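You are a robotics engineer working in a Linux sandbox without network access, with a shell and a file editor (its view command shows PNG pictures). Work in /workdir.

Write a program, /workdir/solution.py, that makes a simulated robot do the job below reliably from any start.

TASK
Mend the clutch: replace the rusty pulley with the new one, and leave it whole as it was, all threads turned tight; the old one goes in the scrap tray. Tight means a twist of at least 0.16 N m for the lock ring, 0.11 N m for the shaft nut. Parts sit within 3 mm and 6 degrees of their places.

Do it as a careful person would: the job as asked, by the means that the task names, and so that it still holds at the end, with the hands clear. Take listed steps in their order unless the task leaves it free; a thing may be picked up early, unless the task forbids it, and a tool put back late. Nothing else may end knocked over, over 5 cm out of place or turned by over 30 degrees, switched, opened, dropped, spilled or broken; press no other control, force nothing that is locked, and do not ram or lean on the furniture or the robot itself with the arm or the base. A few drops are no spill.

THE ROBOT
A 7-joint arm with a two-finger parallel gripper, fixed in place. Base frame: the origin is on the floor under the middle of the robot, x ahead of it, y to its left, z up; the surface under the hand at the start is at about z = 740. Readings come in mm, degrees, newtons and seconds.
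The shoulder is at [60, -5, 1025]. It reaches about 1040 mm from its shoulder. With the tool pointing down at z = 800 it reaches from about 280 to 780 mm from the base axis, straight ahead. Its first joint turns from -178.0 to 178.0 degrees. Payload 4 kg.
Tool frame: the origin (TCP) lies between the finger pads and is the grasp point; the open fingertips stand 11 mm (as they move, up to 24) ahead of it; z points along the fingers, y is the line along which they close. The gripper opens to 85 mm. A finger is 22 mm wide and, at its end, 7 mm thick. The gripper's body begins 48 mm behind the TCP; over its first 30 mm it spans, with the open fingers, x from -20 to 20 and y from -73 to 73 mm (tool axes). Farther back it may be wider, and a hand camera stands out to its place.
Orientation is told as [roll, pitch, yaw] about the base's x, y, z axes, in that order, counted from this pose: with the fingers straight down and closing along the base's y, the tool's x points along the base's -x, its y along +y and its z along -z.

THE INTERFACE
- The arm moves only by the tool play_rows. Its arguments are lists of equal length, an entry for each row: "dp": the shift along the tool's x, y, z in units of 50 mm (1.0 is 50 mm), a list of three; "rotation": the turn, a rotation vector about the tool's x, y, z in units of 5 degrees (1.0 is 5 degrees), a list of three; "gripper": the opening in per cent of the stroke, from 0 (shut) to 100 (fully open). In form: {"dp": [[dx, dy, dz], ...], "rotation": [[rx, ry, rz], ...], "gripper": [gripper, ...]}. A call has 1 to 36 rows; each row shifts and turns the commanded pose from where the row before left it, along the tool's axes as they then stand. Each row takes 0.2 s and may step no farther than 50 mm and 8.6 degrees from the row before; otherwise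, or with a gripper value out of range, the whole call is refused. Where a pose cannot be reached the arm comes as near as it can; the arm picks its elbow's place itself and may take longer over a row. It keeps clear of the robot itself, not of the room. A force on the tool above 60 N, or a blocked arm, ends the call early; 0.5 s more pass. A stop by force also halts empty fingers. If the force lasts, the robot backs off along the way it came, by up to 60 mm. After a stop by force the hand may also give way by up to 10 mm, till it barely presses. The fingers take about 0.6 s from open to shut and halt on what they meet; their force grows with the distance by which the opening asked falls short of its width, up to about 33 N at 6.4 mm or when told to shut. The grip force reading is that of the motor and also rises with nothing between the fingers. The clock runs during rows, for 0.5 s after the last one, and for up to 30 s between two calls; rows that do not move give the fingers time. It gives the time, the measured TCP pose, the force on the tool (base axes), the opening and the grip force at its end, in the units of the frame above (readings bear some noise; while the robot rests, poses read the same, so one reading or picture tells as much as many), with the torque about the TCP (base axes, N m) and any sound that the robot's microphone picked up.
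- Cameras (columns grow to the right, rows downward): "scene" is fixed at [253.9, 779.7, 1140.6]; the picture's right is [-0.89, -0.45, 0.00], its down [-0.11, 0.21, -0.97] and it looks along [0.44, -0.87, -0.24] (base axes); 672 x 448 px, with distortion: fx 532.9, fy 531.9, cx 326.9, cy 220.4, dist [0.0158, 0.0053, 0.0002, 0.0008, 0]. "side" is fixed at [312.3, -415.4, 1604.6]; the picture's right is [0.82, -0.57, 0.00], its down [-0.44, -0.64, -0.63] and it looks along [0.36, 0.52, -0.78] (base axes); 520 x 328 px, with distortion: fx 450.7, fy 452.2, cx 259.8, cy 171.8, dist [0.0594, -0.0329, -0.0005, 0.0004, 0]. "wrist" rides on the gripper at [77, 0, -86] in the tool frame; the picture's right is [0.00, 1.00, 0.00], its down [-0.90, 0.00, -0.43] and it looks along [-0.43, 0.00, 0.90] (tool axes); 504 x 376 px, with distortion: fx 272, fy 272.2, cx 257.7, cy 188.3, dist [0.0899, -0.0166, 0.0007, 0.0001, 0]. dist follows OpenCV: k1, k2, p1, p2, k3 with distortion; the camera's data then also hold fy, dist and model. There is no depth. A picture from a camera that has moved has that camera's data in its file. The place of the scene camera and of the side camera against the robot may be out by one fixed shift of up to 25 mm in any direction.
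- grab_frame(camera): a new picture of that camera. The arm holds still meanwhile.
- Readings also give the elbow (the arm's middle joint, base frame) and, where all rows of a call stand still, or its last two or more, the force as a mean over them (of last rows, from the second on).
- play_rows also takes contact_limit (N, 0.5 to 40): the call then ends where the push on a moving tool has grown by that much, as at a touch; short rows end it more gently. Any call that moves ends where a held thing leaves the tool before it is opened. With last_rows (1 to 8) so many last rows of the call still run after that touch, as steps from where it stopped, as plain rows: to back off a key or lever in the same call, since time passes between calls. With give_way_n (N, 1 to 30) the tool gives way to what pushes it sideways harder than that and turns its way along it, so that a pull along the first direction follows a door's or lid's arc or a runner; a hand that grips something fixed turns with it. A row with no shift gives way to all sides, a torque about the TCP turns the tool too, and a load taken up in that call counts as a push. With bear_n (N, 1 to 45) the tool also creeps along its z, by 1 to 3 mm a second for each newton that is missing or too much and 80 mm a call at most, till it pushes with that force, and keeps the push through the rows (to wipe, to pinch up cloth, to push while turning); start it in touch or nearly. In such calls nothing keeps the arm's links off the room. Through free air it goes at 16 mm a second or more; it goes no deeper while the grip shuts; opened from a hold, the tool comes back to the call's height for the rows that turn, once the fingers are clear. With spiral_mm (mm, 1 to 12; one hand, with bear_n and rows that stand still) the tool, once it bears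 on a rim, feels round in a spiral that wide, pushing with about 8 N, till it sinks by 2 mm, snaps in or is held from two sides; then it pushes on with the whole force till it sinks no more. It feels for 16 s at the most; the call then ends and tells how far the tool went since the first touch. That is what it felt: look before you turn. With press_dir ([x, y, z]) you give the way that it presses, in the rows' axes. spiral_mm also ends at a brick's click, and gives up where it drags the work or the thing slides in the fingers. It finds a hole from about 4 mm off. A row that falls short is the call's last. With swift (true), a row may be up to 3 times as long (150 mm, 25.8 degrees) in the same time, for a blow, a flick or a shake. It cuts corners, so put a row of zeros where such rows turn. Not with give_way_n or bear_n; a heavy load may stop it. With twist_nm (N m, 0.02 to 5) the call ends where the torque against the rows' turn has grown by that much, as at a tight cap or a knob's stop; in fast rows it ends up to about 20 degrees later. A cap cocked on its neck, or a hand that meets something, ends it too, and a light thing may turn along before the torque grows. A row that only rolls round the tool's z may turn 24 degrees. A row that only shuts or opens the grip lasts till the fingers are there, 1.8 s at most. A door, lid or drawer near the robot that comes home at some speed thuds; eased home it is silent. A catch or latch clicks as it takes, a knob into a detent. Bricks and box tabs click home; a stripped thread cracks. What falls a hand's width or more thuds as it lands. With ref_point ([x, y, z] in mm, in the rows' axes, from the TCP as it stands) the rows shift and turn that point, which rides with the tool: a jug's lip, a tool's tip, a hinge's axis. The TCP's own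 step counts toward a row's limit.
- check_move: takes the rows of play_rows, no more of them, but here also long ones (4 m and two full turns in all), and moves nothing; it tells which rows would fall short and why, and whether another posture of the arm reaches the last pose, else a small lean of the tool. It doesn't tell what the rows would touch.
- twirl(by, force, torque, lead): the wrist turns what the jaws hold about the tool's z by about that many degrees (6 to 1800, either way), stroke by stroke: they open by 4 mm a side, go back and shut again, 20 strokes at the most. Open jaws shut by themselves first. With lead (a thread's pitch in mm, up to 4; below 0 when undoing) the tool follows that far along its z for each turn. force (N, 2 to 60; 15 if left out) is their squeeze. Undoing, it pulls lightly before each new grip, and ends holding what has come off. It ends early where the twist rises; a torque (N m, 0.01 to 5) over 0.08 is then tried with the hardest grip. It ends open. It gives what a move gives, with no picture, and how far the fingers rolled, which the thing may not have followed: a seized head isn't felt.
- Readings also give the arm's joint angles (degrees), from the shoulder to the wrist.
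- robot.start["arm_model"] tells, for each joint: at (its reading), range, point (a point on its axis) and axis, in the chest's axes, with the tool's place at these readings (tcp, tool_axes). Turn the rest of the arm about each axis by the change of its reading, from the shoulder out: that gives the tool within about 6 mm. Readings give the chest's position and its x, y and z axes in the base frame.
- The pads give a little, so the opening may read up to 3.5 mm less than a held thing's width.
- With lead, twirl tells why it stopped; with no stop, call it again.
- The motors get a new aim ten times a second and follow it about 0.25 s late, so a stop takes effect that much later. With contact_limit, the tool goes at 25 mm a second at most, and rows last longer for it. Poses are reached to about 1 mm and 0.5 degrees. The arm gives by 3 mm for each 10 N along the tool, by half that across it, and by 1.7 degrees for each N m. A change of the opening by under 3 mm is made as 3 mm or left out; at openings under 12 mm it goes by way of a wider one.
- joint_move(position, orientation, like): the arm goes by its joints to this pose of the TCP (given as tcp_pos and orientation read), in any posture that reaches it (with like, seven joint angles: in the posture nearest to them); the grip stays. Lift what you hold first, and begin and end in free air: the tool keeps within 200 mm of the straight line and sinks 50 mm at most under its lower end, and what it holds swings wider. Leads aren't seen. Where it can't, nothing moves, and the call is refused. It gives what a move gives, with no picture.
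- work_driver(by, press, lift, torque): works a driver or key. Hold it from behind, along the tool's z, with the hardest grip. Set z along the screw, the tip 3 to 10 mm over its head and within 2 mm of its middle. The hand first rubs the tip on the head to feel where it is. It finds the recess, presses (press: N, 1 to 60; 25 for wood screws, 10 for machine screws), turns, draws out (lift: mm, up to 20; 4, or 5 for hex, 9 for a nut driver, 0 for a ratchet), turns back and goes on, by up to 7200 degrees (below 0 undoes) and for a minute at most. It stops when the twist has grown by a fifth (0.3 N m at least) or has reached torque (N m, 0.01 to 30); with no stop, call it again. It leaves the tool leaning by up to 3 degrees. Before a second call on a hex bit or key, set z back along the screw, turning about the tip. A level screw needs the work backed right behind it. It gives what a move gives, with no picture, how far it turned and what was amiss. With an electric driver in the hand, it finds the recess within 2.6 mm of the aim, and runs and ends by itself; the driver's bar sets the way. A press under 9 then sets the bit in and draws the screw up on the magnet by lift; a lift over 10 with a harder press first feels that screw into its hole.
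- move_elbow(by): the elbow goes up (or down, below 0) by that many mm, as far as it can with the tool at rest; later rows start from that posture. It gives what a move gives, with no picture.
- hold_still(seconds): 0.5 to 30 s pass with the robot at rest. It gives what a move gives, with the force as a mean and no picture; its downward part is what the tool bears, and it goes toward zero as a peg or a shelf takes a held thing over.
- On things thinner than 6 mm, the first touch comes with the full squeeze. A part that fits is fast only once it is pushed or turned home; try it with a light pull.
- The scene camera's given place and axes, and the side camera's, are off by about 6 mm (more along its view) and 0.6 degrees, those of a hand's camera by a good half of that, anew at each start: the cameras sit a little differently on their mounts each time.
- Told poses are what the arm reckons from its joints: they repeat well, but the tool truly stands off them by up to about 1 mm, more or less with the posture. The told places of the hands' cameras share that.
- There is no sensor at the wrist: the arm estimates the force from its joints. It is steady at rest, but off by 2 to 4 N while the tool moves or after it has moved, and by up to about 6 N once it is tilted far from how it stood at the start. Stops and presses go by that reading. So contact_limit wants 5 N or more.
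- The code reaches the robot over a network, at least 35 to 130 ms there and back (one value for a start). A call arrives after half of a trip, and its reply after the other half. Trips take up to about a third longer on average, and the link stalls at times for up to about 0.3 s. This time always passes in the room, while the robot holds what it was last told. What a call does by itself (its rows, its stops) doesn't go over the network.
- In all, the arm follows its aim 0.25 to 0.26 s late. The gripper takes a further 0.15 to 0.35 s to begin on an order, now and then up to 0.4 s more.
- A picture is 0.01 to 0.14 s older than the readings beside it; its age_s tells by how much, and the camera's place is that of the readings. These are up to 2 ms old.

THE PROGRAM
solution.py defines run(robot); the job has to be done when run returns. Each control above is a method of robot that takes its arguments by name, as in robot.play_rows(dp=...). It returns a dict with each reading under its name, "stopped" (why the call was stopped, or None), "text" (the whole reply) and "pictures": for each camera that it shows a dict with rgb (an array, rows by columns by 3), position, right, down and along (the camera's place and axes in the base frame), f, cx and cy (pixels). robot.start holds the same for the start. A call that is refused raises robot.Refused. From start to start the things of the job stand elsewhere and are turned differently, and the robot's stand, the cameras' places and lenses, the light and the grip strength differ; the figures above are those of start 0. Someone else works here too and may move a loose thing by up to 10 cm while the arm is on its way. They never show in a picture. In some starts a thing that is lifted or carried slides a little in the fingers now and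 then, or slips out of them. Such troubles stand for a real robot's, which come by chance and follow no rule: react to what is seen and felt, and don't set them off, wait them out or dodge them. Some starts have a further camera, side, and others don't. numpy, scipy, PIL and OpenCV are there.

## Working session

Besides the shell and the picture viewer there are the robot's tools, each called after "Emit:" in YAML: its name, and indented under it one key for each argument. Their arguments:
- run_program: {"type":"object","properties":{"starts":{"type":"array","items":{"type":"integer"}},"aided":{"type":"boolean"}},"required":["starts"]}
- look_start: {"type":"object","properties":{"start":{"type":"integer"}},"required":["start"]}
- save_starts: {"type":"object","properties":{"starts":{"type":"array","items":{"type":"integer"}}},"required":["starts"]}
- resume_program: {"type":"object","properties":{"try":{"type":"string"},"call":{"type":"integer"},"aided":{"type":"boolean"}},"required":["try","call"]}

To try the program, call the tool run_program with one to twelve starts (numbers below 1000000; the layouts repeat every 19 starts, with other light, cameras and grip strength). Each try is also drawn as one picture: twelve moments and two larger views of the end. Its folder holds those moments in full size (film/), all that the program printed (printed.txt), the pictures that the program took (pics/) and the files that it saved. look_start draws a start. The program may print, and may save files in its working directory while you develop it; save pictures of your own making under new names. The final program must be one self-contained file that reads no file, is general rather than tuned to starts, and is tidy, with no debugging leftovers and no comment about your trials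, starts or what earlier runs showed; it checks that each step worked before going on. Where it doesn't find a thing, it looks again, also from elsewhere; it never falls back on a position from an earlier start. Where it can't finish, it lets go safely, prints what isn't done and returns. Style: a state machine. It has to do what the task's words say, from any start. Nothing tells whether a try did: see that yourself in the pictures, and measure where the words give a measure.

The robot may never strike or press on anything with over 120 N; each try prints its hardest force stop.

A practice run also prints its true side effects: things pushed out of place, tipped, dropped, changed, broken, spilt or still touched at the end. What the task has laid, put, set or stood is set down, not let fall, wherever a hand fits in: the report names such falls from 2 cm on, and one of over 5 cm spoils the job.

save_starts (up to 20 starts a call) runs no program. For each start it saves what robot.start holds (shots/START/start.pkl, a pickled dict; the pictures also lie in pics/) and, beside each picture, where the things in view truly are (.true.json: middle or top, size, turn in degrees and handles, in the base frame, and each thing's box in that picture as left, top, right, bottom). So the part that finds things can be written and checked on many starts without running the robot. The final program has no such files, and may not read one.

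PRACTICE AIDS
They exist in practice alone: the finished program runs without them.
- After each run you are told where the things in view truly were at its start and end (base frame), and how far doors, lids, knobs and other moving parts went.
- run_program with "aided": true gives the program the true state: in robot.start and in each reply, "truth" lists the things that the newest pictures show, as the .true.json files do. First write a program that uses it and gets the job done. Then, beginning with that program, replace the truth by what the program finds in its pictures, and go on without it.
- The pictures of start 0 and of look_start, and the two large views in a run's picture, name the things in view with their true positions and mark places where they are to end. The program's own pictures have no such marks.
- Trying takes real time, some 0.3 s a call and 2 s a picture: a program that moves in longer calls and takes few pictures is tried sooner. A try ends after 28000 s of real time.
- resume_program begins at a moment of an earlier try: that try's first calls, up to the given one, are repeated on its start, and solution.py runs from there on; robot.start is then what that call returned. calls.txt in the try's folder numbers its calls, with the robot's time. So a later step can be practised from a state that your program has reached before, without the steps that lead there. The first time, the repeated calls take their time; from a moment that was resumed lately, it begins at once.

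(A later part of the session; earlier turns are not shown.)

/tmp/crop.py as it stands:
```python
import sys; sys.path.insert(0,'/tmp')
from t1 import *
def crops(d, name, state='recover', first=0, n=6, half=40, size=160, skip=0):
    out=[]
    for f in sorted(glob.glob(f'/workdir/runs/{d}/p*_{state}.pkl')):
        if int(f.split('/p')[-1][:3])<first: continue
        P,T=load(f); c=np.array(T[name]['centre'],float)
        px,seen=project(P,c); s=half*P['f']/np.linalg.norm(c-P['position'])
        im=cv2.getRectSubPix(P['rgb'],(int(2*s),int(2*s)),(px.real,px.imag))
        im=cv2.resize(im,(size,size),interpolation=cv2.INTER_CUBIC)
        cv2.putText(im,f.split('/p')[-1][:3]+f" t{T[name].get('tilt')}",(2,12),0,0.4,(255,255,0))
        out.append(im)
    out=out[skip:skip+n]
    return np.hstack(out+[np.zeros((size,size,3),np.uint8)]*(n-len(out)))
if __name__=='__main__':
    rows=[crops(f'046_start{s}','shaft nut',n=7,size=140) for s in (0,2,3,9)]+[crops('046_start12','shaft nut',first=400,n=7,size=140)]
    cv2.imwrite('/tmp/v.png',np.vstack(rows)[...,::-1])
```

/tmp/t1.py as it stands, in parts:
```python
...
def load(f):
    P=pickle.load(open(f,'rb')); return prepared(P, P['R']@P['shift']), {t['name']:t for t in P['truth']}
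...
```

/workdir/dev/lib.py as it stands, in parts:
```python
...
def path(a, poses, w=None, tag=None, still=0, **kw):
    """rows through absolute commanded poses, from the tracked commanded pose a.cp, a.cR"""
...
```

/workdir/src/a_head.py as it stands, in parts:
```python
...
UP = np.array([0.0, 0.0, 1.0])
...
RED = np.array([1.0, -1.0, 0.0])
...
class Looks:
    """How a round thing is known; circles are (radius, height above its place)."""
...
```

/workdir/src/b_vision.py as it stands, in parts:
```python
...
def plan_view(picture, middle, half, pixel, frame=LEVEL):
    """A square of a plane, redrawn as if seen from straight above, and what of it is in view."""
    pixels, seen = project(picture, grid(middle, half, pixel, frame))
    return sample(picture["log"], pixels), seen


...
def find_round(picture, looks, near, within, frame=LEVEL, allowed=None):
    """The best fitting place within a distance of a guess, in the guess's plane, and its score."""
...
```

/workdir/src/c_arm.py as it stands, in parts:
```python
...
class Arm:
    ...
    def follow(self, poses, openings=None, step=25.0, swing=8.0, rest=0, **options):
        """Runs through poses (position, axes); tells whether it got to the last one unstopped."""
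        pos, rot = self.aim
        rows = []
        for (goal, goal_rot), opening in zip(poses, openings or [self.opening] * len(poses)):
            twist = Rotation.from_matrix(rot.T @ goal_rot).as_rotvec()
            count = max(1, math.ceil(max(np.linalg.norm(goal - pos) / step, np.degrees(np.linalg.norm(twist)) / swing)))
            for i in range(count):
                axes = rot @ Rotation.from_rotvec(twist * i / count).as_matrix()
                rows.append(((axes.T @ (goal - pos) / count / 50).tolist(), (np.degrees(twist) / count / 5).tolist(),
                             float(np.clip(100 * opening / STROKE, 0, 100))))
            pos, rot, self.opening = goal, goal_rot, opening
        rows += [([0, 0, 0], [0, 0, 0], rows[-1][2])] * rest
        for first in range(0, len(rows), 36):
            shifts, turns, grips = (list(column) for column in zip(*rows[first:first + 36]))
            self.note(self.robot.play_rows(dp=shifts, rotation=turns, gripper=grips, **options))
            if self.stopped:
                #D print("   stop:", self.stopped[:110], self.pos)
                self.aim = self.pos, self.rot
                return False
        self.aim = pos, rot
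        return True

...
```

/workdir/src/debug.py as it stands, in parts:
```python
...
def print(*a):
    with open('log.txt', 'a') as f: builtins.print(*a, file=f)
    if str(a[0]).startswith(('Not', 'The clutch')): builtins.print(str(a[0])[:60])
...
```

View /tmp/v.png

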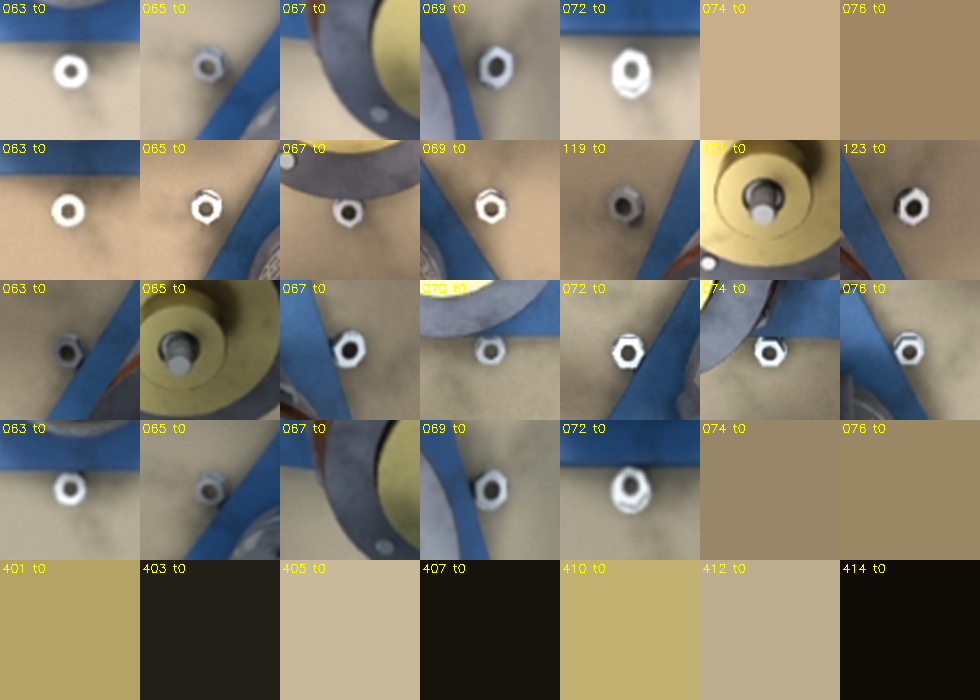

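```bash
cd /workdir; awk '/INJECT.*shaft/{n++} n>=2' runs/046_start12/log.txt | grep  "pose\|Setb\|take\|pull " | head -14 | cut -c1-120; echo; awk '/INJECT.*rusty/{n=1} /== fetch/{if(n)exit} n' runs/046_start11/log.txt | grep -v "stop:\|^==" | cut -c1-110; echo; grep -h "^==" runs/046_start12/log.txt | sed -E 's/(== \w+ call [0-9]+).*(small \[[^]]*\]).*/\1 \2/' | sed -n 6,16p; echo;  grep -h "pose" runs/046*/log.txt | grep -v "shaft nut" | awk '{$1=$1};1' | sed 's/pose //; s/ y-\?[0-9]* / /' | awk '{ for(i=1;i<=NF;i++) if ($i ~ /^0\.[0-9]+$/ && $(i+1) ~ /^[a-z]/) s=$i; if (s>0.24) print }' | sort -u | cut -c1-90
```

```text
Setback: the shaft nut has left the hand.
   pose shaft nut [ 607.  -112.4  912.4] -154 6 0.32 shaft [608, -113, 919] y-154 t0
   pose shaft nut [546.7 -90.9 774.7] -159 15 0.14 shaft [608, -113, 919] y-154 t0
   pose shaft nut [610.3 -59.1 774.7] 85 10 0.09 shaft [608, -113, 919] y-154 t0
   pose shaft nut [ 664.8 -141.9  762.8] 12 20 0.1 shaft [608, -113, 919] y-154 t0
   pose shaft nut [ 652.6 -121.6  763.5] -64 13 0.12 shaft [608, -113, 919] y-154 t0
   pose shaft nut [549.6 -94.9 770.5] 90 21 0.16 shaft [608, -113, 919] y-154 t0
   pose shaft nut [347.5 -81.7 767. ] 179 27 0.0 shaft [608, -113, 919] y-154 t0
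   pose shaft nut [ 343.5 -481.6  760.3] -34 11 0.01 shaft [608, -113, 919] y-154 t0
Setback: the shaft nut is nowhere to be seen.
   pose shaft nut [ 606.8 -112.4  912.2] -150 5 0.35 shaft [608, -113, 919] y-154 t0
   pose shaft nut [546.9 -91.2 774.7] 174 16 0.14 shaft [608, -113, 919] y-154 t0
   pose shaft nut [610.1 -59.1 774.7] 78 8 0.08 shaft [608, -113, 919] y-154 t0
   pose shaft nut [ 664.9 -140.4  763.9] 5 23 0.1 shaft [608, -113, 919] y-154 t0

   INJECT [609.0, -130.3, 944.8] rusty [617, -228, 781] y27 t161
Setback: the hand was stopped on its way.
   sighting rusty pulley [ 614.6 -229.8  749.2] 0.77
   pose rusty pulley [ 618.4 -231.   770.6] 89 20 0.64 rusty [617, -228, 781] y27 t161
   take rusty pulley [ 619.5 -191.7  793.7] 36.9 34.6
   lay error 2.3
   see rusty pulley [ 365.1 -216.9  740. ] 0.69
   in tray [ 630.8 -183.6  753. ] [-50.4 -50.4   0. ] 0.0
   see rusty pulley [ 316.6 -264.7  740. ] -0.0
Setback: the rusty pulley is not where it was.
   sighting rusty pulley [ 365.4 -282.9  749.2] 0.8
   pose rusty pulley [ 363.5 -285.8  741.5] -131 3 0.65 rusty [364, -286, 753] y86 t180
   in tray [ 630.8 -183.6  753. ] [-50.5 -50.5   0. ] 0.0
   see rusty pulley [ 364.9 -284.4  741.5] 0.72
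   landing error -1.4
   take rusty pulley [ 343.9 -264.8  775.6] 36.9 34.7
   lay error 0.3
   see rusty pulley [ 637.1 -184.   753. ] 0.69
   in tray [ 630.8 -183.6  753. ] [ 5.2 -0.7  0. ] 0.79

== remove_plate call 88 small [611, -120, 833]
== recover call 99 small [611, -120, 833]
== remove_plate call 110 small [611, -120, 833]
== remove_ring call 125 small [611, -120, 833]
== loosen_pulley call 152 small [611, -120, 833]
== scrap_pulley call 189 small [611, -120, 833]
== fetch_pulley call 210 small [607, -113, 833]
== recover call 227 small [608, -113, 833]
== fetch_pulley call 243 small [608, -113, 833]
== seat_pulley call 244 small [608, -113, 833]
== fit_ring call 252 small [608, -113, 833]

drive plate [ 377.6 -135.8 739.7] 113 1 0.54 drive [377, -136, 753] t0
drive plate [ 540.8 -109.8 749.1] 166 8 0.53 drive [538, -109, 761] t9
drive plate [ 548.9 -100.4 750.2] 168 10 0.53 drive [546, -99, 762] t10
drive plate [ 610.7 -118.6 880.3] -23 1 0.39 drive [611, -120, 893] t0
drive plate [381.9 26.4 746.2] -18 6 0.42 drive [384, 25, 759] t7
drive plate [585.7 -88.8 752. ] 50 3 0.4 drive [585, -88, 762] t0
drive plate [610.2 -19.1 862. ] -37 1 0.26 drive [438, -118, 759] t146
drive plate [610.4 -19.4 862.3] 14 0 0.25 drive [438, -118, 759] t146
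drive plate [610.6 -19.4 862.7] 51 0 0.25 drive [438, -118, 759] t146
drive plate [610.7 -18.8 879.2] 166 0 0.56 drive [611, -19, 893] t0
drive plate [610.7 -19.1 862. ] -120 1 0.26 drive [438, -118, 759] t146
drive plate [611.1 -19.2 861.7] -164 1 0.25 drive [438, -118, 759] t146
drive plate [611.7 31.3 879.8] 14 1 0.41 drive [611, 30, 893] t0
drive plate [614.2 -19. 861.3] -173 7 0.25 drive [438, -118, 759] t146
drive plate [659.6 30.3 878.7] 96 0 0.59 drive [661, 30, 893] t0
drive plate [659.9 30.1 878.7] 123 0 0.59 drive [661, 30, 893] t0
drive plate [660.1 30.3 878.8] 142 0 0.58 drive [661, 30, 893] t0
drive plate [662. -19.5 864.3] -43 2 0.26 drive [539, -84, 762] t180
drive plate [662.2 -19.8 864.7] -82 0 0.26 drive [539, -84, 762] t180
drive plate [662.4 -19.4 864.9] 16 0 0.26 drive [539, -84, 762] t180
drive plate [662.4 -19.6 865.2] -160 0 0.26 drive [539, -84, 762] t180
drive plate [662.5 -19.5 865.1] 175 0 0.26 drive [539, -84, 762] t180
drive plate [662.6 -19.7 864.4] -125 1 0.26 drive [539, -84, 762] t180
drive plate [711.9 -19.9 881.3] 80 0 0.56 drive [711, -20, 893] t0
lock ring [404. 71.5 739.2] 5 1 0.71 lock [404, 71, 744] t0
lock ring [430.8 116.9 736.3] 153 18 0.61 lock [427, 118, 744] t0
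lock ring [575.2 48.8 878.3] -102 2 0.65 lock [575, 47, 883] t0
lock ring [584.5 -8.6 882.7] 160 15 0.82 lock [584, -9, 888] t15
lock ring [711.7 -20.8 884.6] -81 1 0.72 lock [711, -20, 888] t0
new pulley [ 607.4 -110.8 854.8] 173 3 0.43 new [607, -113, 866] t0
new pulley [608.1 130.9 753.1] 111 6 0.76 new [609, 132, 767] t6
new pulley [611.6 30.7 882.2] 98 18 0.6 new [611, 34, 894] t18
new pulley [613.5 240.8 748.5] -122 0 0.76 new [614, 240, 762] t0
rusty pulley [ 363.5 -285.8 741.5] -131 3 0.65 rusty [364, -286, 753] t180
rusty pulley [ 618.4 -231. 770.6] 89 20 0.64 rusty [617, -228, 781] t161
rusty pulley [ 637.2 -244.7 752.4] 114 0 0.79 rusty [637, -245, 766] t0
rusty pulley [ 668. -170.8 751.7] -86 1 0.8 rusty [669, -171, 766] t0
rusty pulley [ 724.1 -241.1 753.6] 86 0 0.65 rusty [724, -240, 766] t0
stop: stopped in row 10: the force on the tool changed by as much as was asked; the comman
stop: stopped in row 10: the force on the tool changed by as much as was asked; the comman
stop: stopped in row 10: the force on the tool changed by as much as was asked; the comman
stop: stopped in row 10: the force on the tool changed by as much as was asked; the comman
stop: stopped in row 10: the force on the tool changed by as much as was asked; the comman
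stop: stopped in row 10: the force on the tool changed by as much as was asked; the comman
stop: stopped in row 10: the force on the tool changed by as much as was asked; the comman
stop: stopped in row 10: the force on the tool changed by as much as was asked; the comman
stop: stopped in row 10: the force on the tool changed by as much as was asked; the comman
stop: stopped in row 10: the force on the tool changed by as much as was asked; the comman
stop: stopped in row 10: the force on the tool changed by as much as was asked; the comman
stop: stopped in row 10: the force on the tool changed by as much as was asked; the comman
stop: stopped in row 10: the force on the tool changed by as much as was asked; the comman
stop: stopped in row 10: the force on the tool changed by as much as was asked; the comman
stop: stopped in row 10: the force on the tool changed by as much as was asked; the comman
stop: stopped in row 10: the force on the tool changed by as much as was asked; the comman
stop: stopped in row 10: the force on the tool changed by as much as was asked; the comman
stop: stopped in row 10: the force on the tool changed by as much as was asked; the comman
stop: stopped in row 10: the force on the tool changed by as much as was asked; the comman
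stop: stopped in row 10: the force on the tool changed by as much as was asked; the comman
stop: stopped in row 10: the force on the tool changed by as much as was asked; the comman
stop: stopped in row 10: the force on the tool changed by as much as was asked; the comman
stop: stopped in row 10: the force on the tool changed by as much as was asked; the comman
stop: stopped in row 10: the force on the tool changed by as much as was asked; the comman
stop: stopped in row 10: the force on the tool changed by as much as was asked; the comman
stop: stopped in row 10: the force on the tool changed by as much as was asked; the comman
stop: stopped in row 10: the force on the tool changed by as much as was asked; the comman
stop: stopped in row 10: the force on the tool changed by as much as was asked; the comman
stop: stopped in row 10: the force on the tool changed by as much as was asked; the comman
stop: stopped in row 10: the force on the tool changed by as much as was asked; the comman
stop: stopped in row 10: the force on the tool changed by as much as was asked; the comman
stop: stopped in row 10: the force on the tool changed by as much as was asked; the comman
stop: stopped in row 10: the force on the tool changed by as much as was asked; the comman
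stop: stopped in row 10: the force on the tool changed by as much as was asked; the comman
stop: stopped in row 10: the force on the tool changed by as much as was asked; the comman
stop: stopped in row 10: the force on the tool changed by as much as was asked; the comman
stop: stopped in row 10: the force on the tool changed by as much as was asked; the comman
stop: stopped in row 10: the force on the tool changed by as much as was asked; the comman
stop: stopped in row 11: the force on the tool changed by as much as was asked; the comman
stop: stopped in row 11: the force on the tool changed by as much as was asked; the comman
stop: stopped in row 11: the force on the tool changed by as much as was asked; the comman
stop: stopped in row 11: the force on the tool changed by as much as was asked; the comman
stop: stopped in row 11: the force on the tool changed by as much as was asked; the comman
stop: stopped in row 11: the force on the tool changed by as much as was asked; the comman
stop: stopped in row 11: the force on the tool changed by as much as was asked; the comman
stop: stopped in row 11: the force on the tool changed by as much as was asked; the comman
stop: stopped in row 11: the force on the tool changed by as much as was asked; the comman
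stop: stopped in row 11: the force on the tool changed by as much as was asked; the comman
stop: stopped in row 12: the force on the tool changed by as much as was asked; the comman
stop: stopped in row 12: the force on the tool changed by as much as was asked; the comman
stop: stopped in row 12: the force on the tool changed by as much as was asked; the comman
stop: stopped in row 12: the force on the tool changed by as much as was asked; the comman
stop: stopped in row 12: the force on the tool changed by as much as was asked; the comman
stop: stopped in row 13: the force on the tool changed by as much as was asked; the comman
stop: stopped in row 13: the force on the tool changed by as much as was asked; the comman
stop: stopped in row 13: the force on the tool changed by as much as was asked; the comman
stop: stopped in row 13: the force on the tool changed by as much as was asked; the comman
stop: stopped in row 13: the force on the tool changed by as much as was asked; the comman
stop: stopped in row 13: the force on the tool changed by as much as was asked; the comman
stop: stopped in row 13: the force on the tool changed by as much as was asked; the comman
stop: stopped in row 13: the force on the tool changed by as much as was asked; the comman
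stop: stopped in row 13: the force on the tool changed by as much as was asked; the comman
stop: stopped in row 13: the force on the tool changed by as much as was asked; the comman
stop: stopped in row 13: the force on the tool changed by as much as was asked; the comman
stop: stopped in row 14: the force on the tool changed by as much as was asked; the comman
stop: stopped in row 14: the force on the tool changed by as much as was asked; the comman
stop: stopped in row 14: the force on the tool changed by as much as was asked; the comman
stop: stopped in row 14: the force on the tool changed by as much as was asked; the comman
stop: stopped in row 14: the held thing left the tool; the commanded is now the measured o
stop: stopped in row 18: the force on the tool changed by as much as was asked; the comman
stop: stopped in row 18: the force on the tool changed by as much as was asked; the comman
stop: stopped in row 18: the force on the tool changed by as much as was asked; the comman
stop: stopped in row 18: the force on the tool changed by as much as was asked; the comman
stop: stopped in row 18: the force on the tool changed by as much as was asked; the comman
stop: stopped in row 19: the force on the tool changed by as much as was asked; the comman
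stop: stopped in row 19: the force on the tool changed by as much as was asked; the comman
stop: stopped in row 19: the force on the tool changed by as much as was asked; the comman
stop: stopped in row 19: the force on the tool changed by as much as was asked; the comman
stop: stopped in row 19: the force on the tool changed by as much as was asked; the comman
stop: stopped in row 19: the force on the tool changed by as much as was asked; the comman
stop: stopped in row 20: the force on the tool changed by as much as was asked; the comman
stop: stopped in row 20: the force on the tool changed by as much as was asked; the comman
stop: stopped in row 20: the force on the tool changed by as much as was asked; the comman
stop: stopped in row 21: the force on the tool changed by as much as was asked; the comman
stop: stopped in row 26: the force on the tool changed by as much as was asked; the comman
stop: stopped in row 2: the force on the tool changed by as much as was asked; the command
stop: stopped in row 3: the force on the tool changed by as much as was asked; the command
stop: stopped in row 3: the force on the tool changed by as much as was asked; the command
stop: stopped in row 3: the force on the tool changed by as much as was asked; the command
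stop: stopped in row 3: the force on the tool changed by as much as was asked; the command
stop: stopped in row 3: the force on the tool changed by as much as was asked; the command
stop: stopped in row 3: the force on the tool changed by as much as was asked; the command
stop: stopped in row 3: the force on the tool changed by as much as was asked; the command
stop: stopped in row 3: the force on the tool changed by as much as was asked; the command
stop: stopped in row 3: the force on the tool changed by as much as was asked; the command
stop: stopped in row 3: the force on the tool changed by as much as was asked; the command
stop: stopped in row 3: the force on the tool changed by as much as was asked; the command
stop: stopped in row 3: the force on the tool changed by as much as was asked; the command
stop: stopped in row 3: the force on the tool changed by as much as was asked; the command
stop: stopped in row 3: the force on the tool changed by as much as was asked; the command
stop: stopped in row 3: the force on the tool changed by as much as was asked; the command
stop: stopped in row 3: the force on the tool changed by as much as was asked; the command
stop: stopped in row 3: the force on the tool changed by as much as was asked; the command
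stop: stopped in row 3: the force on the tool changed by as much as was asked; the command
stop: stopped in row 3: the force on the tool changed by as much as was asked; the command
stop: stopped in row 3: the force on the tool changed by as much as was asked; the command
stop: stopped in row 3: the force on the tool changed by as much as was asked; the command
stop: stopped in row 3: the force on the tool changed by as much as was asked; the command
stop: stopped in row 3: the force on the tool changed by as much as was asked; the command
< truncated lines 195-249 >
...p: stopped in row 4: the force on the tool changed by as much as was asked; the command
stop: stopped in row 4: the force on the tool changed by as much as was asked; the command
stop: stopped in row 4: the force on the tool changed by as much as was asked; the command
stop: stopped in row 4: the force on the tool changed by as much as was asked; the command
stop: stopped in row 4: the force on the tool changed by as much as was asked; the command
stop: stopped in row 4: the force on the tool changed by as much as was asked; the command
stop: stopped in row 4: the force on the tool changed by as much as was asked; the command
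stop: stopped in row 4: the force on the tool changed by as much as was asked; the command
stop: stopped in row 4: the force on the tool changed by as much as was asked; the command
stop: stopped in row 4: the force on the tool changed by as much as was asked; the command
stop: stopped in row 4: the force on the tool changed by as much as was asked; the command
stop: stopped in row 4: the force on the tool changed by as much as was asked; the command
stop: stopped in row 4: the force on the tool changed by as much as was asked; the command
stop: stopped in row 4: the force on the tool changed by as much as was asked; the command
stop: stopped in row 4: the force on the tool changed by as much as was asked; the command
stop: stopped in row 4: the force on the tool changed by as much as was asked; the command
stop: stopped in row 4: the force on the tool changed by as much as was asked; the command
stop: stopped in row 4: the force on the tool changed by as much as was asked; the command
stop: stopped in row 4: the force on the tool changed by as much as was asked; the command
stop: stopped in row 4: the force on the tool changed by as much as was asked; the command
stop: stopped in row 4: the force on the tool changed by as much as was asked; the command
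stop: stopped in row 4: the force on the tool changed by as much as was asked; the command
stop: stopped in row 4: the force on the tool changed by as much as was asked; the command
stop: stopped in row 4: the force on the tool changed by as much as was asked; the command
stop: stopped in row 4: the force on the tool changed by as much as was asked; the command
stop: stopped in row 4: the force on the tool changed by as much as was asked; the command
stop: stopped in row 4: the force on the tool changed by as much as was asked; the command
stop: stopped in row 4: the force on the tool changed by as much as was asked; the command
stop: stopped in row 4: the force on the tool changed by as much as was asked; the command
stop: stopped in row 4: the force on the tool changed by as much as was asked; the command
stop: stopped in row 4: the force on the tool changed by as much as was asked; the command
stop: stopped in row 4: the force on the tool changed by as much as was asked; the command
stop: stopped in row 4: the force on the tool changed by as much as was asked; the command
stop: stopped in row 4: the force on the tool changed by as much as was asked; the command
stop: stopped in row 4: the force on the tool changed by as much as was asked; the command
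stop: stopped in row 4: the force on the tool changed by as much as was asked; the command
stop: stopped in row 4: the force on the tool changed by as much as was asked; the command
stop: stopped in row 4: the force on the tool changed by as much as was asked; the command
stop: stopped in row 4: the force on the tool changed by as much as was asked; the command
stop: stopped in row 4: the force on the tool changed by as much as was asked; the command
stop: stopped in row 4: the force on the tool changed by as much as was asked; the command
stop: stopped in row 4: the force on the tool changed by as much as was asked; the command
stop: stopped in row 4: the force on the tool changed by as much as was asked; the command
stop: stopped in row 4: the force on the tool changed by as much as was asked; the command
stop: stopped in row 4: the force on the tool changed by as much as was asked; the command
stop: stopped in row 4: the force on the tool changed by as much as was asked; the command
stop: stopped in row 4: the force on the tool changed by as much as was asked; the command
stop: stopped in row 4: the force on the tool changed by as much as was asked; the command
stop: stopped in row 4: the force on the tool changed by as much as was asked; the command
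stop: stopped in row 4: the force on the tool changed by as much as was asked; the command
stop: stopped in row 4: the force on the tool changed by as much as was asked; the command
stop: stopped in row 4: the force on the tool changed by as much as was asked; the command
stop: stopped in row 4: the force on the tool changed by as much as was asked; the command
stop: stopped in row 4: the force on the tool changed by as much as was asked; the command
stop: stopped in row 4: the force on the tool changed by as much as was asked; the command
stop: stopped in row 4: the force on the tool changed by as much as was asked; the command
stop: stopped in row 4: the force on the tool changed by as much as was asked; the command
stop: stopped in row 4: the force on the tool changed by as much as was asked; the command
stop: stopped in row 4: the force on the tool changed by as much as was asked; the command
stop: stopped in row 4: the force on the tool changed by as much as was asked; the command
stop: stopped in row 4: the force on the tool changed by as much as was asked; the command
stop: stopped in row 4: the force on the tool changed by as much as was asked; the command
stop: stopped in row 4: the force on the tool changed by as much as was asked; the command
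stop: stopped in row 4: the force on the tool changed by as much as was asked; the command
stop: stopped in row 4: the force on the tool changed by as much as was asked; the command
stop: stopped in row 4: the force on the tool changed by as much as was asked; the command
stop: stopped in row 4: the force on the tool changed by as much as was asked; the command
stop: stopped in row 4: the force on the tool changed by as much as was asked; the command
stop: stopped in row 4: the force on the tool changed by as much as was asked; the command
stop: stopped in row 4: the force on the tool changed by as much as was asked; the command
stop: stopped in row 4: the force on the tool changed by as much as was asked; the command
stop: stopped in row 4: the force on the tool changed by as much as was asked; the command
stop: stopped in row 4: the force on the tool changed by as much as was asked; the command
stop: stopped in row 4: the force on the tool changed by as much as was asked; the command
stop: stopped in row 4: the force on the tool changed by as much as was asked; the command
stop: stopped in row 4: the force on the tool changed by as much as was asked; the command
stop: stopped in row 4: the force on the tool changed by as much as was asked; the command
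stop: stopped in row 4: the force on the tool changed by as much as was asked; the command
stop: stopped in row 4: the force on the tool changed by as much as was asked; the command
stop: stopped in row 4: the force on the tool changed by as much as was asked; the command
stop: stopped in row 4: the force on the tool changed by as much as was asked; the command
stop: stopped in row 4: the force on the tool changed by as much as was asked; the command
stop: stopped in row 4: the force on the tool changed by as much as was asked; the command
stop: stopped in row 4: the force on the tool changed by as much as was asked; the command
stop: stopped in row 4: the force on the tool changed by as much as was asked; the command
stop: stopped in row 4: the force on the tool changed by as much as was asked; the command
stop: stopped in row 4: the held thing left the tool; the commanded is now the measured on
stop: stopped in row 5: the force on the tool changed by as much as was asked; the command
stop: stopped in row 5: the force on the tool changed by as much as was asked; the command
stop: stopped in row 5: the force on the tool changed by as much as was asked; the command
stop: stopped in row 5: the force on the tool changed by as much as was asked; the command
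stop: stopped in row 5: the force on the tool changed by as much as was asked; the command
stop: stopped in row 6: the force on the tool changed by as much as was asked; the command
stop: stopped in row 6: the force on the tool changed by as much as was asked; the command
stop: stopped in row 6: the force on the tool changed by as much as was asked; the command
stop: stopped in row 7: the force on the tool changed by as much as was asked; the command
stop: stopped in row 7: the force on the tool changed by as much as was asked; the command
stop: stopped in row 7: the force on the tool changed by as much as was asked; the command
stop: stopped in row 7: the force on the tool changed by as much as was asked; the command
stop: stopped in row 7: the force on the tool changed by as much as was asked; the command
stop: stopped in row 7: the force on the tool changed by as much as was asked; the command
stop: stopped in row 7: the force on the tool changed by as much as was asked; the command
stop: stopped in row 7: the held thing left the tool; the commanded is now the measured on
stop: stopped in row 8: the force on the tool changed by as much as was asked; the command
stop: stopped in row 8: the force on the tool changed by as much as was asked; the command
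stop: stopped in row 8: the force on the tool changed by as much as was asked; the command
stop: stopped in row 8: the force on the tool changed by as much as was asked; the command
stop: stopped in row 8: the force on the tool changed by as much as was asked; the command
stop: stopped in row 8: the force on the tool changed by as much as was asked; the command
stop: stopped in row 8: the force on the tool changed by as much as was asked; the command
stop: stopped in row 8: the force on the tool changed by as much as was asked; the command
stop: stopped in row 8: the force on the tool changed by as much as was asked; the command
stop: stopped in row 8: the force on the tool changed by as much as was asked; the command
stop: stopped in row 8: the force on the tool changed by as much as was asked; the command
stop: stopped in row 8: the force on the tool changed by as much as was asked; the command
stop: stopped in row 8: the force on the tool changed by as much as was asked; the command
stop: stopped in row 8: the force on the tool changed by as much as was asked; the command
stop: stopped in row 8: the force on the tool changed by as much as was asked; the command
stop: stopped in row 8: the force on the tool changed by as much as was asked; the command
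stop: stopped in row 8: the force on the tool changed by as much as was asked; the command
stop: stopped in row 8: the force on the tool changed by as much as was asked; the command
stop: stopped in row 8: the force on the tool changed by as much as was asked; the command
stop: stopped in row 9: the force on the tool changed by as much as was asked; the command
stop: stopped in row 9: the force on the tool changed by as much as was asked; the command
stop: stopped in row 9: the force on the tool changed by as much as was asked; the command
stop: stopped in row 9: the force on the tool changed by as much as was asked; the command
stop: stopped in row 9: the force on the tool changed by as much as was asked; the command
stop: stopped in row 9: the force on the tool changed by as much as was asked; the command
stop: stopped in row 9: the force on the tool changed by as much as was asked; the command
stop: stopped in row 9: the force on the tool changed by as much as was asked; the command
stop: stopped in row 9: the force on the tool changed by as much as was asked; the command
stop: stopped in row 9: the force on the tool changed by as much as was asked; the command
stop: stopped in row 9: the force on the tool changed by as much as was asked; the command
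stop: stopped in row 9: the force on the tool changed by as much as was asked; the command
stop: stopped in row 9: the force on the tool changed by as much as was asked; the command
stop: stopped in row 9: the force on the tool changed by as much as was asked; the command
stop: stopped in row 9: the force on the tool changed by as much as was asked; the command
stop: stopped in row 9: the force on the tool changed by as much as was asked; the command
stop: stopped in row 9: the force on the tool changed by as much as was asked; the command
stop: stopped in row 9: the force on the tool changed by as much as was asked; the command
stop: stopped in row 9: the force on the tool changed by as much as was asked; the command
stop: stopped in row 9: the force on the tool changed by as much as was asked; the command
stop: stopped in row 9: the force on the tool changed by as much as was asked; the command
stop: stopped in row 9: the force on the tool changed by as much as was asked; the command
stop: stopped in row 9: the force on the tool changed by as much as was asked; the command
stop: stopped in row 9: the force on the tool changed by as much as was asked; the command
stop: stopped in row 9: the force on the tool changed by as much as was asked; the command
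stop: stopped in row 9: the force on the tool changed by as much as was asked; the command
stop: stopped in row 9: the force on the tool changed by as much as was asked; the command
stop: stopped in row 9: the force on the tool changed by as much as was asked; the command
stop: stopped in row 9: the force on the tool changed by as much as was asked; the command
stop: stopped in row 9: the force on the tool changed by as much as was asked; the command
stop: stopped in row 9: the force on the tool changed by as much as was asked; the command
stop: stopped in row 9: the force on the tool changed by as much as was asked; the command
stop: stopped in row 9: the force on the tool changed by as much as was asked; the command
stop: stopped in row 9: the force on the tool changed by as much as was asked; the command
stop: stopped in row 9: the force on the tool changed by as much as was asked; the command
stop: stopped in row 9: the force on the tool changed by as much as was asked; the command
stop: stopped in row 9: the force on the tool changed by as much as was asked; the command
stop: stopped in row 9: the force on the tool changed by as much as was asked; the command
stop: stopped in row 9: the force on the tool changed by as much as was asked; the command
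stop: stopped in row 9: the force on the tool changed by as much as was asked; the command
stop: stopped in row 9: the force on the tool changed by as much as was asked; the command
stop: stopped in row 9: the force on the tool changed by as much as was asked; the command
```

```bash
cd /workdir; cat > /tmp/c2.py <<'EOF'
import sys; sys.path.insert(0,'/tmp')
from crop import *
rows=[crops('046_start11','rusty pulley',first=210,n=6,half=75),crops('046_start16','drive plate',first=85,n=6,half=75),crops('046_start18','drive plate',first=85,n=6,half=75)]
cv2.imwrite('/tmp/v.png',np.vstack(rows)[...,::-1])
EOF
python3 /tmp/c2.py
```

```text
(no output)
```

View /tmp/v.png

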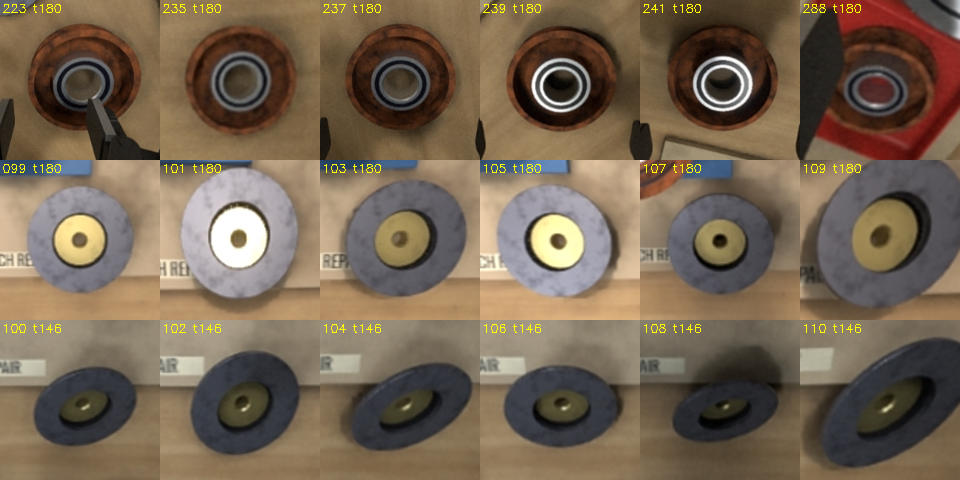

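```bash
cd /workdir; sed -i 's/print("   stop:", self.stopped\[:110\], self.pos)/"force on the tool changed" in self.stopped or print("   stop:", self.stopped[:60], self.pos)/' src/c_arm.py; sed -n '/== scrap_pulley/,/== recover/p' runs/046_start12/log.txt | grep -v "stop: .*changed" | cut -c1-100 | head -20; grep -h "   bore\|perched rusty" runs/046*/log.txt | cut -c1-70; cat > /tmp/c3.py <<'EOF'
import sys; sys.path.insert(0,'/tmp')
from t1 import *
tiles=[]
BARE=Looks(((41.0,16.0),(15.0,32.0),(6.0,50.0)),(((34.0,16.0),RED),),0.0,0.25)
for d in sorted(glob.glob('/workdir/runs/046*')):
    fs=sorted(glob.glob(d+'/p*_fetch_pulley.pkl'))
    if not fs: continue
    P,T=load(fs[0]); c=np.array(T['small compressor']['centre'],float); c[2]=853.3
    pl,sc=find_round(P,BARE,c+[7,-9,0],110); print(pl-c,round(sc,2))
    tiles.append(np.clip(np.exp(plan_view(P,c+16*UP,140,0.45)[0])-20,0,255).astype(np.uint8))
cv2.imwrite('/tmp/v.png',np.hstack(tiles[:3])[...,::-1])
EOF
python3 /tmp/c3.py
```

```text
== scrap_pulley call 189 t=618.6 axis [ 611.  -120.1  853.7] new [625, 67, 762] y71 t0 | drive [359,
   in tray [ 631. -335.  753.] [-49.7 -49.7   0. ] 0.0
   perched rusty pulley [0.7 1.4 0. ] 0.75 0.35
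   bore [ 0.  -2.1 -3. ] [-0.2, 0.2, 5.5]
   take rusty pulley [614.4 -79.2 906.7] 36.4 42.0
   in hand rusty pulley [ 2.6 -1.4 -0. ] 0.5
   lay error 9.3
   see rusty pulley [ 636.2 -337.   753. ] 0.72
   in tray [ 631. -335.  753.] [ 3.7 -3.7  0. ] 0.76
== fetch_pulley call 210 t=656.2 axis [ 611.  -120.1  853.7] new [625, 67, 762] y71 t0 | drive [359,
   see new pulley [626.4  68.6 749. ] 0.71
   landing error 0.2
   take new pulley [597.4  64.8 784.5] 37.1 42.0
   in hand new pulley [0. 0. 0.] 0.51
   INJECT [613.6, -79.1, 914.3] new [607, -113, 866] y-18 t0
   stop: the held thing left the tool (INJECTED) [613.6 -79.1 914.3]
Setback: the new pulley does not get onto the nose.
== recover call 227 t=692.7 axis [ 611.  -120.1  853.7] new [607, -113, 866] y-18 t0 | drive [359, -
   perched rusty pulley [0.  1.3 0. ] 0.77 0.32
   bore [ 0.4 -1.9 -2.5] [0.4, 2.9, 5.1]
   perched rusty pulley [-0.7  1.1 -0. ] 0.73 0.33
   bore [-0.1 -1.3 -3. ] [-0.8, 0.7, 4.5]
   bore [ 0.2 -1.7 -3.5] [-0.7, 1.4, 7.4]
   perched rusty pulley [0.7 1.4 0. ] 0.75 0.35
   bore [ 0.  -2.1 -3. ] [-0.2, 0.2, 5.5]
   perched rusty pulley [1.4 2.8 0. ] 0.72 0.38
   bore [ 0.7 -1.5 -2.3] [0.9, 0.5, 4.6]
   perched rusty pulley [ 0.4  1.8 -0. ] 0.74 0.31
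   bore [ 0.  -1.9 -2.3] [-2.0, 1.9, 3.6]
   perched rusty pulley [0.7 2.4 0. ] 0.75 0.36
   bore [ 0.4 -2.2 -0.7] [-1.0, -1.4, 2.4]
[65.3 88.4  0. ] 0.3
[-101.1  -68.     0. ] 0.25
[45.3 99.1  0. ] 0.28
[-100.9  -71.2    0. ] 0.25
[-13.  100.3   0. ] 0.29
[-92.1 -64.6   0. ] 0.27
```

View /tmp/v.png

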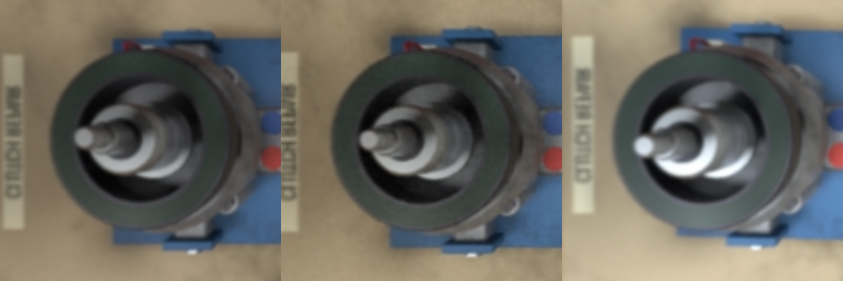

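```bash
cd /workdir; wc -l src/*.py; cat src/a_head.py
```

```text
  171 src/a_head.py
  173 src/b_vision.py
  162 src/c_arm.py
  857 src/d_job.py
   86 src/debug.py
   12 src/mk.py
 1461 total
"""Mend the compressor clutch: strip it, swap the pulley and build it up again.

Lengths are in mm and angles in degrees, in the base frame. The place of a
round part is the middle of its underside.
"""
import itertools
import math
from collections import Counter
from dataclasses import dataclass, field

import cv2
import numpy as np
from scipy.spatial.transform import Rotation

UP = np.array([0.0, 0.0, 1.0])
LEVEL = np.eye(3)
MOST_SETBACKS = 7         # in one stage of the job

# The robot.
FINGERS_DOWN = np.diag([-1.0, 1.0, -1.0])
SHOULDER = np.array([60.0, 0.0, 1025.0])
ARM_SPAN = 718.0          # shoulder to wrist, with the elbow still a little bent
HAND_LENGTH = 309.5       # wrist to TCP
STROKE = 85.0
TABLE = 740.0
HOVER = 50.0              # the hand looks at a thing from this far over its grip
HAND_OUTLINE = np.array(  # in tool axes: camera, body, knuckles and fingertips
    [[x * a, y * b, z] for x, y, z in ((0, 48, -85), (34, 34, -85), (46, 0, -85), (46, 0, -130), (20, 68, -50),
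                                       (20, 0, -50), (11, 40, 0)) for a in (-1, 1) for b in (-1, 1)]
    + [[x, y, -86] for x in (70, 102) for y in (-22, 22)], float)

# The clutch: heights above the seat of the pulley.
TABLE_TOP = -113.0
BOARD_TOP = -104.0
TRAY_FLOOR = -100.0
SHAFT_TIP = 63.0
CLEAR = 122.0             # with the TCP this high, the hand passes well over the shaft

# The pulley, and how it rests askew on the nose of the compressor.
RIM = 47.7
THICK = 26.0
PERCH_HEIGHT = 29.7
PERCH_TILT = 19.0

# Tints, as weights of the logarithms of red, green and blue.
YELLOW = np.array([0.5, 0.5, -1.0])
RED = np.array([1.0, -1.0, 0.0])


class Setback(Exception):
    """A step did not work."""


@dataclass(frozen=True)
class Looks:
    """How a round thing is known; circles are (radius, height above its place)."""
    edges: tuple              # the circles along which it shows an edge
    tints: tuple              # (circle, tint): together they come to at least
    least_tint: float
    least_score: float


NUT_LOOKS = Looks(((4.0, 9.0), (7.4, 9.0), (9.0, 1.0)), (((15.0, 0.0), YELLOW), ((5.5, 9.0), -YELLOW)), 0.12, 0.25)
RING_LOOKS = Looks(((15.0, 9.0), (20.7, 9.0)), (((18.0, 9.0), YELLOW),), 0.25, 0.25)
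PLATE_LOOKS = Looks(((47.1, 4.0), (31.9, 12.7), (14.0, 27.0)),
                    (((24.0, 12.7), YELLOW), ((41.0, 4.0), -YELLOW)), 0.3, 0.2)
PULLEY_EDGES = tuple((radius, THICK) for radius in (15.2, 18.9, 22.6, 47.4))
NEW_LOOKS = Looks(PULLEY_EDGES, (((20.7, THICK), -YELLOW), ((35.0, THICK), -RED)), 0.0, 0.3)
RUSTY_LOOKS = Looks(PULLEY_EDGES, (((35.0, THICK), RED), ((20.7, THICK), -RED)), 0.15, 0.25)


@dataclass(eq=False)
class Part:
    name: str
    looks: Looks
    seat: float               # height of its place on the clutch
    height: float
    width: float              # opening of the jaws that hold it
    depth: float              # TCP above its place when it is held
    shelf: float = 0.0        # height at which the open fingertips land on it or beside it
    aside: float = 0.0        # its axis from the TCP, along the tool's y
    pitch: float = 0.0
    turns: float = 0.0        # from the start of its thread to its seat
    tight: float = 0.0        # the twist that it has to hold, in N m
    undone: float = 0.0       # the turns by which it stands off its seat
    place: np.ndarray = None  # where it lies; None while it is on the clutch
    yaw: float = 180.0        # of the hand that takes it or lays it down
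    skew: float = 0.0         # of the fingers against its axis, about the line along which they close
    error: np.ndarray = field(default_factory=lambda: np.zeros(3))  # of the camera on it, in tool axes

    @property
    def radius(self):
        return max(radius for radius, _ in self.looks.edges)

    @property
    def level(self):
        """The height at which it stands on the clutch."""
        return self.seat + self.undone * self.pitch

    def plain_yaw(self, place):
        """A pulley is held by the wall nearest to the robot, anything else with the jaws across."""
        return bearing(place) + 270 if self.aside else 180.0


def sin(angle):
    return math.sin(math.radians(angle))


def cos(angle):
    return math.cos(math.radians(angle))


def heading(angle):
    return np.array([cos(angle), sin(angle), 0.0])


def turn(axis, angle):
    return Rotation.from_rotvec(np.asarray(axis) * math.radians(angle)).as_matrix()


def bearing(point, origin=SHOULDER):
    """The direction in which a point lies."""
    return math.degrees(math.atan2(point[1] - origin[1], point[0] - origin[0]))


def apart(a, b):
    return float(np.linalg.norm((a - b)[:2]))


def upright(yaw):
    return turn(UP, yaw) @ FINGERS_DOWN


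def yaw_of(rot):
    return math.degrees(math.atan2(-rot[1, 0], -rot[0, 0])) % 360


def wrist_yaw(yaw, point):
    """A yaw at a point, counted as the wrist has it: its stop lies at the point's bearing."""
    return bearing(point) + (yaw - bearing(point)) % 360


def lean(direction, angle):
    """The turn that swings the fingertips of an upright hand toward a direction."""
    return turn(heading(direction - 90), angle)


def in_reach(pos, rot, slack=5.0):
    return np.linalg.norm(pos - HAND_LENGTH * rot[:, 2] - SHOULDER) <= ARM_SPAN + slack


def drawn_in(pos, rot):
    """A pose, drawn toward the robot as far as the arm needs it."""
    while not in_reach(pos, rot) and apart(pos, SHOULDER) > 300:
        pos = pos - 5 * heading(bearing(pos))
    return pos, rot


def lean_to_reach(point, rot=FINGERS_DOWN):
    """The least outward lean with which the hand gets to a point."""
    for angle in range(30):
        swing = lean(bearing(point), angle)
        if in_reach(point, swing @ rot, 0):
            break
    return swing


def tip_ahead(width):
    """How far the fingertips stand ahead of the TCP at an opening."""
    return 24.0 - 53.6 * (1 - math.sqrt(1 - ((width / 2 - 5.2) / 57) ** 2))
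```

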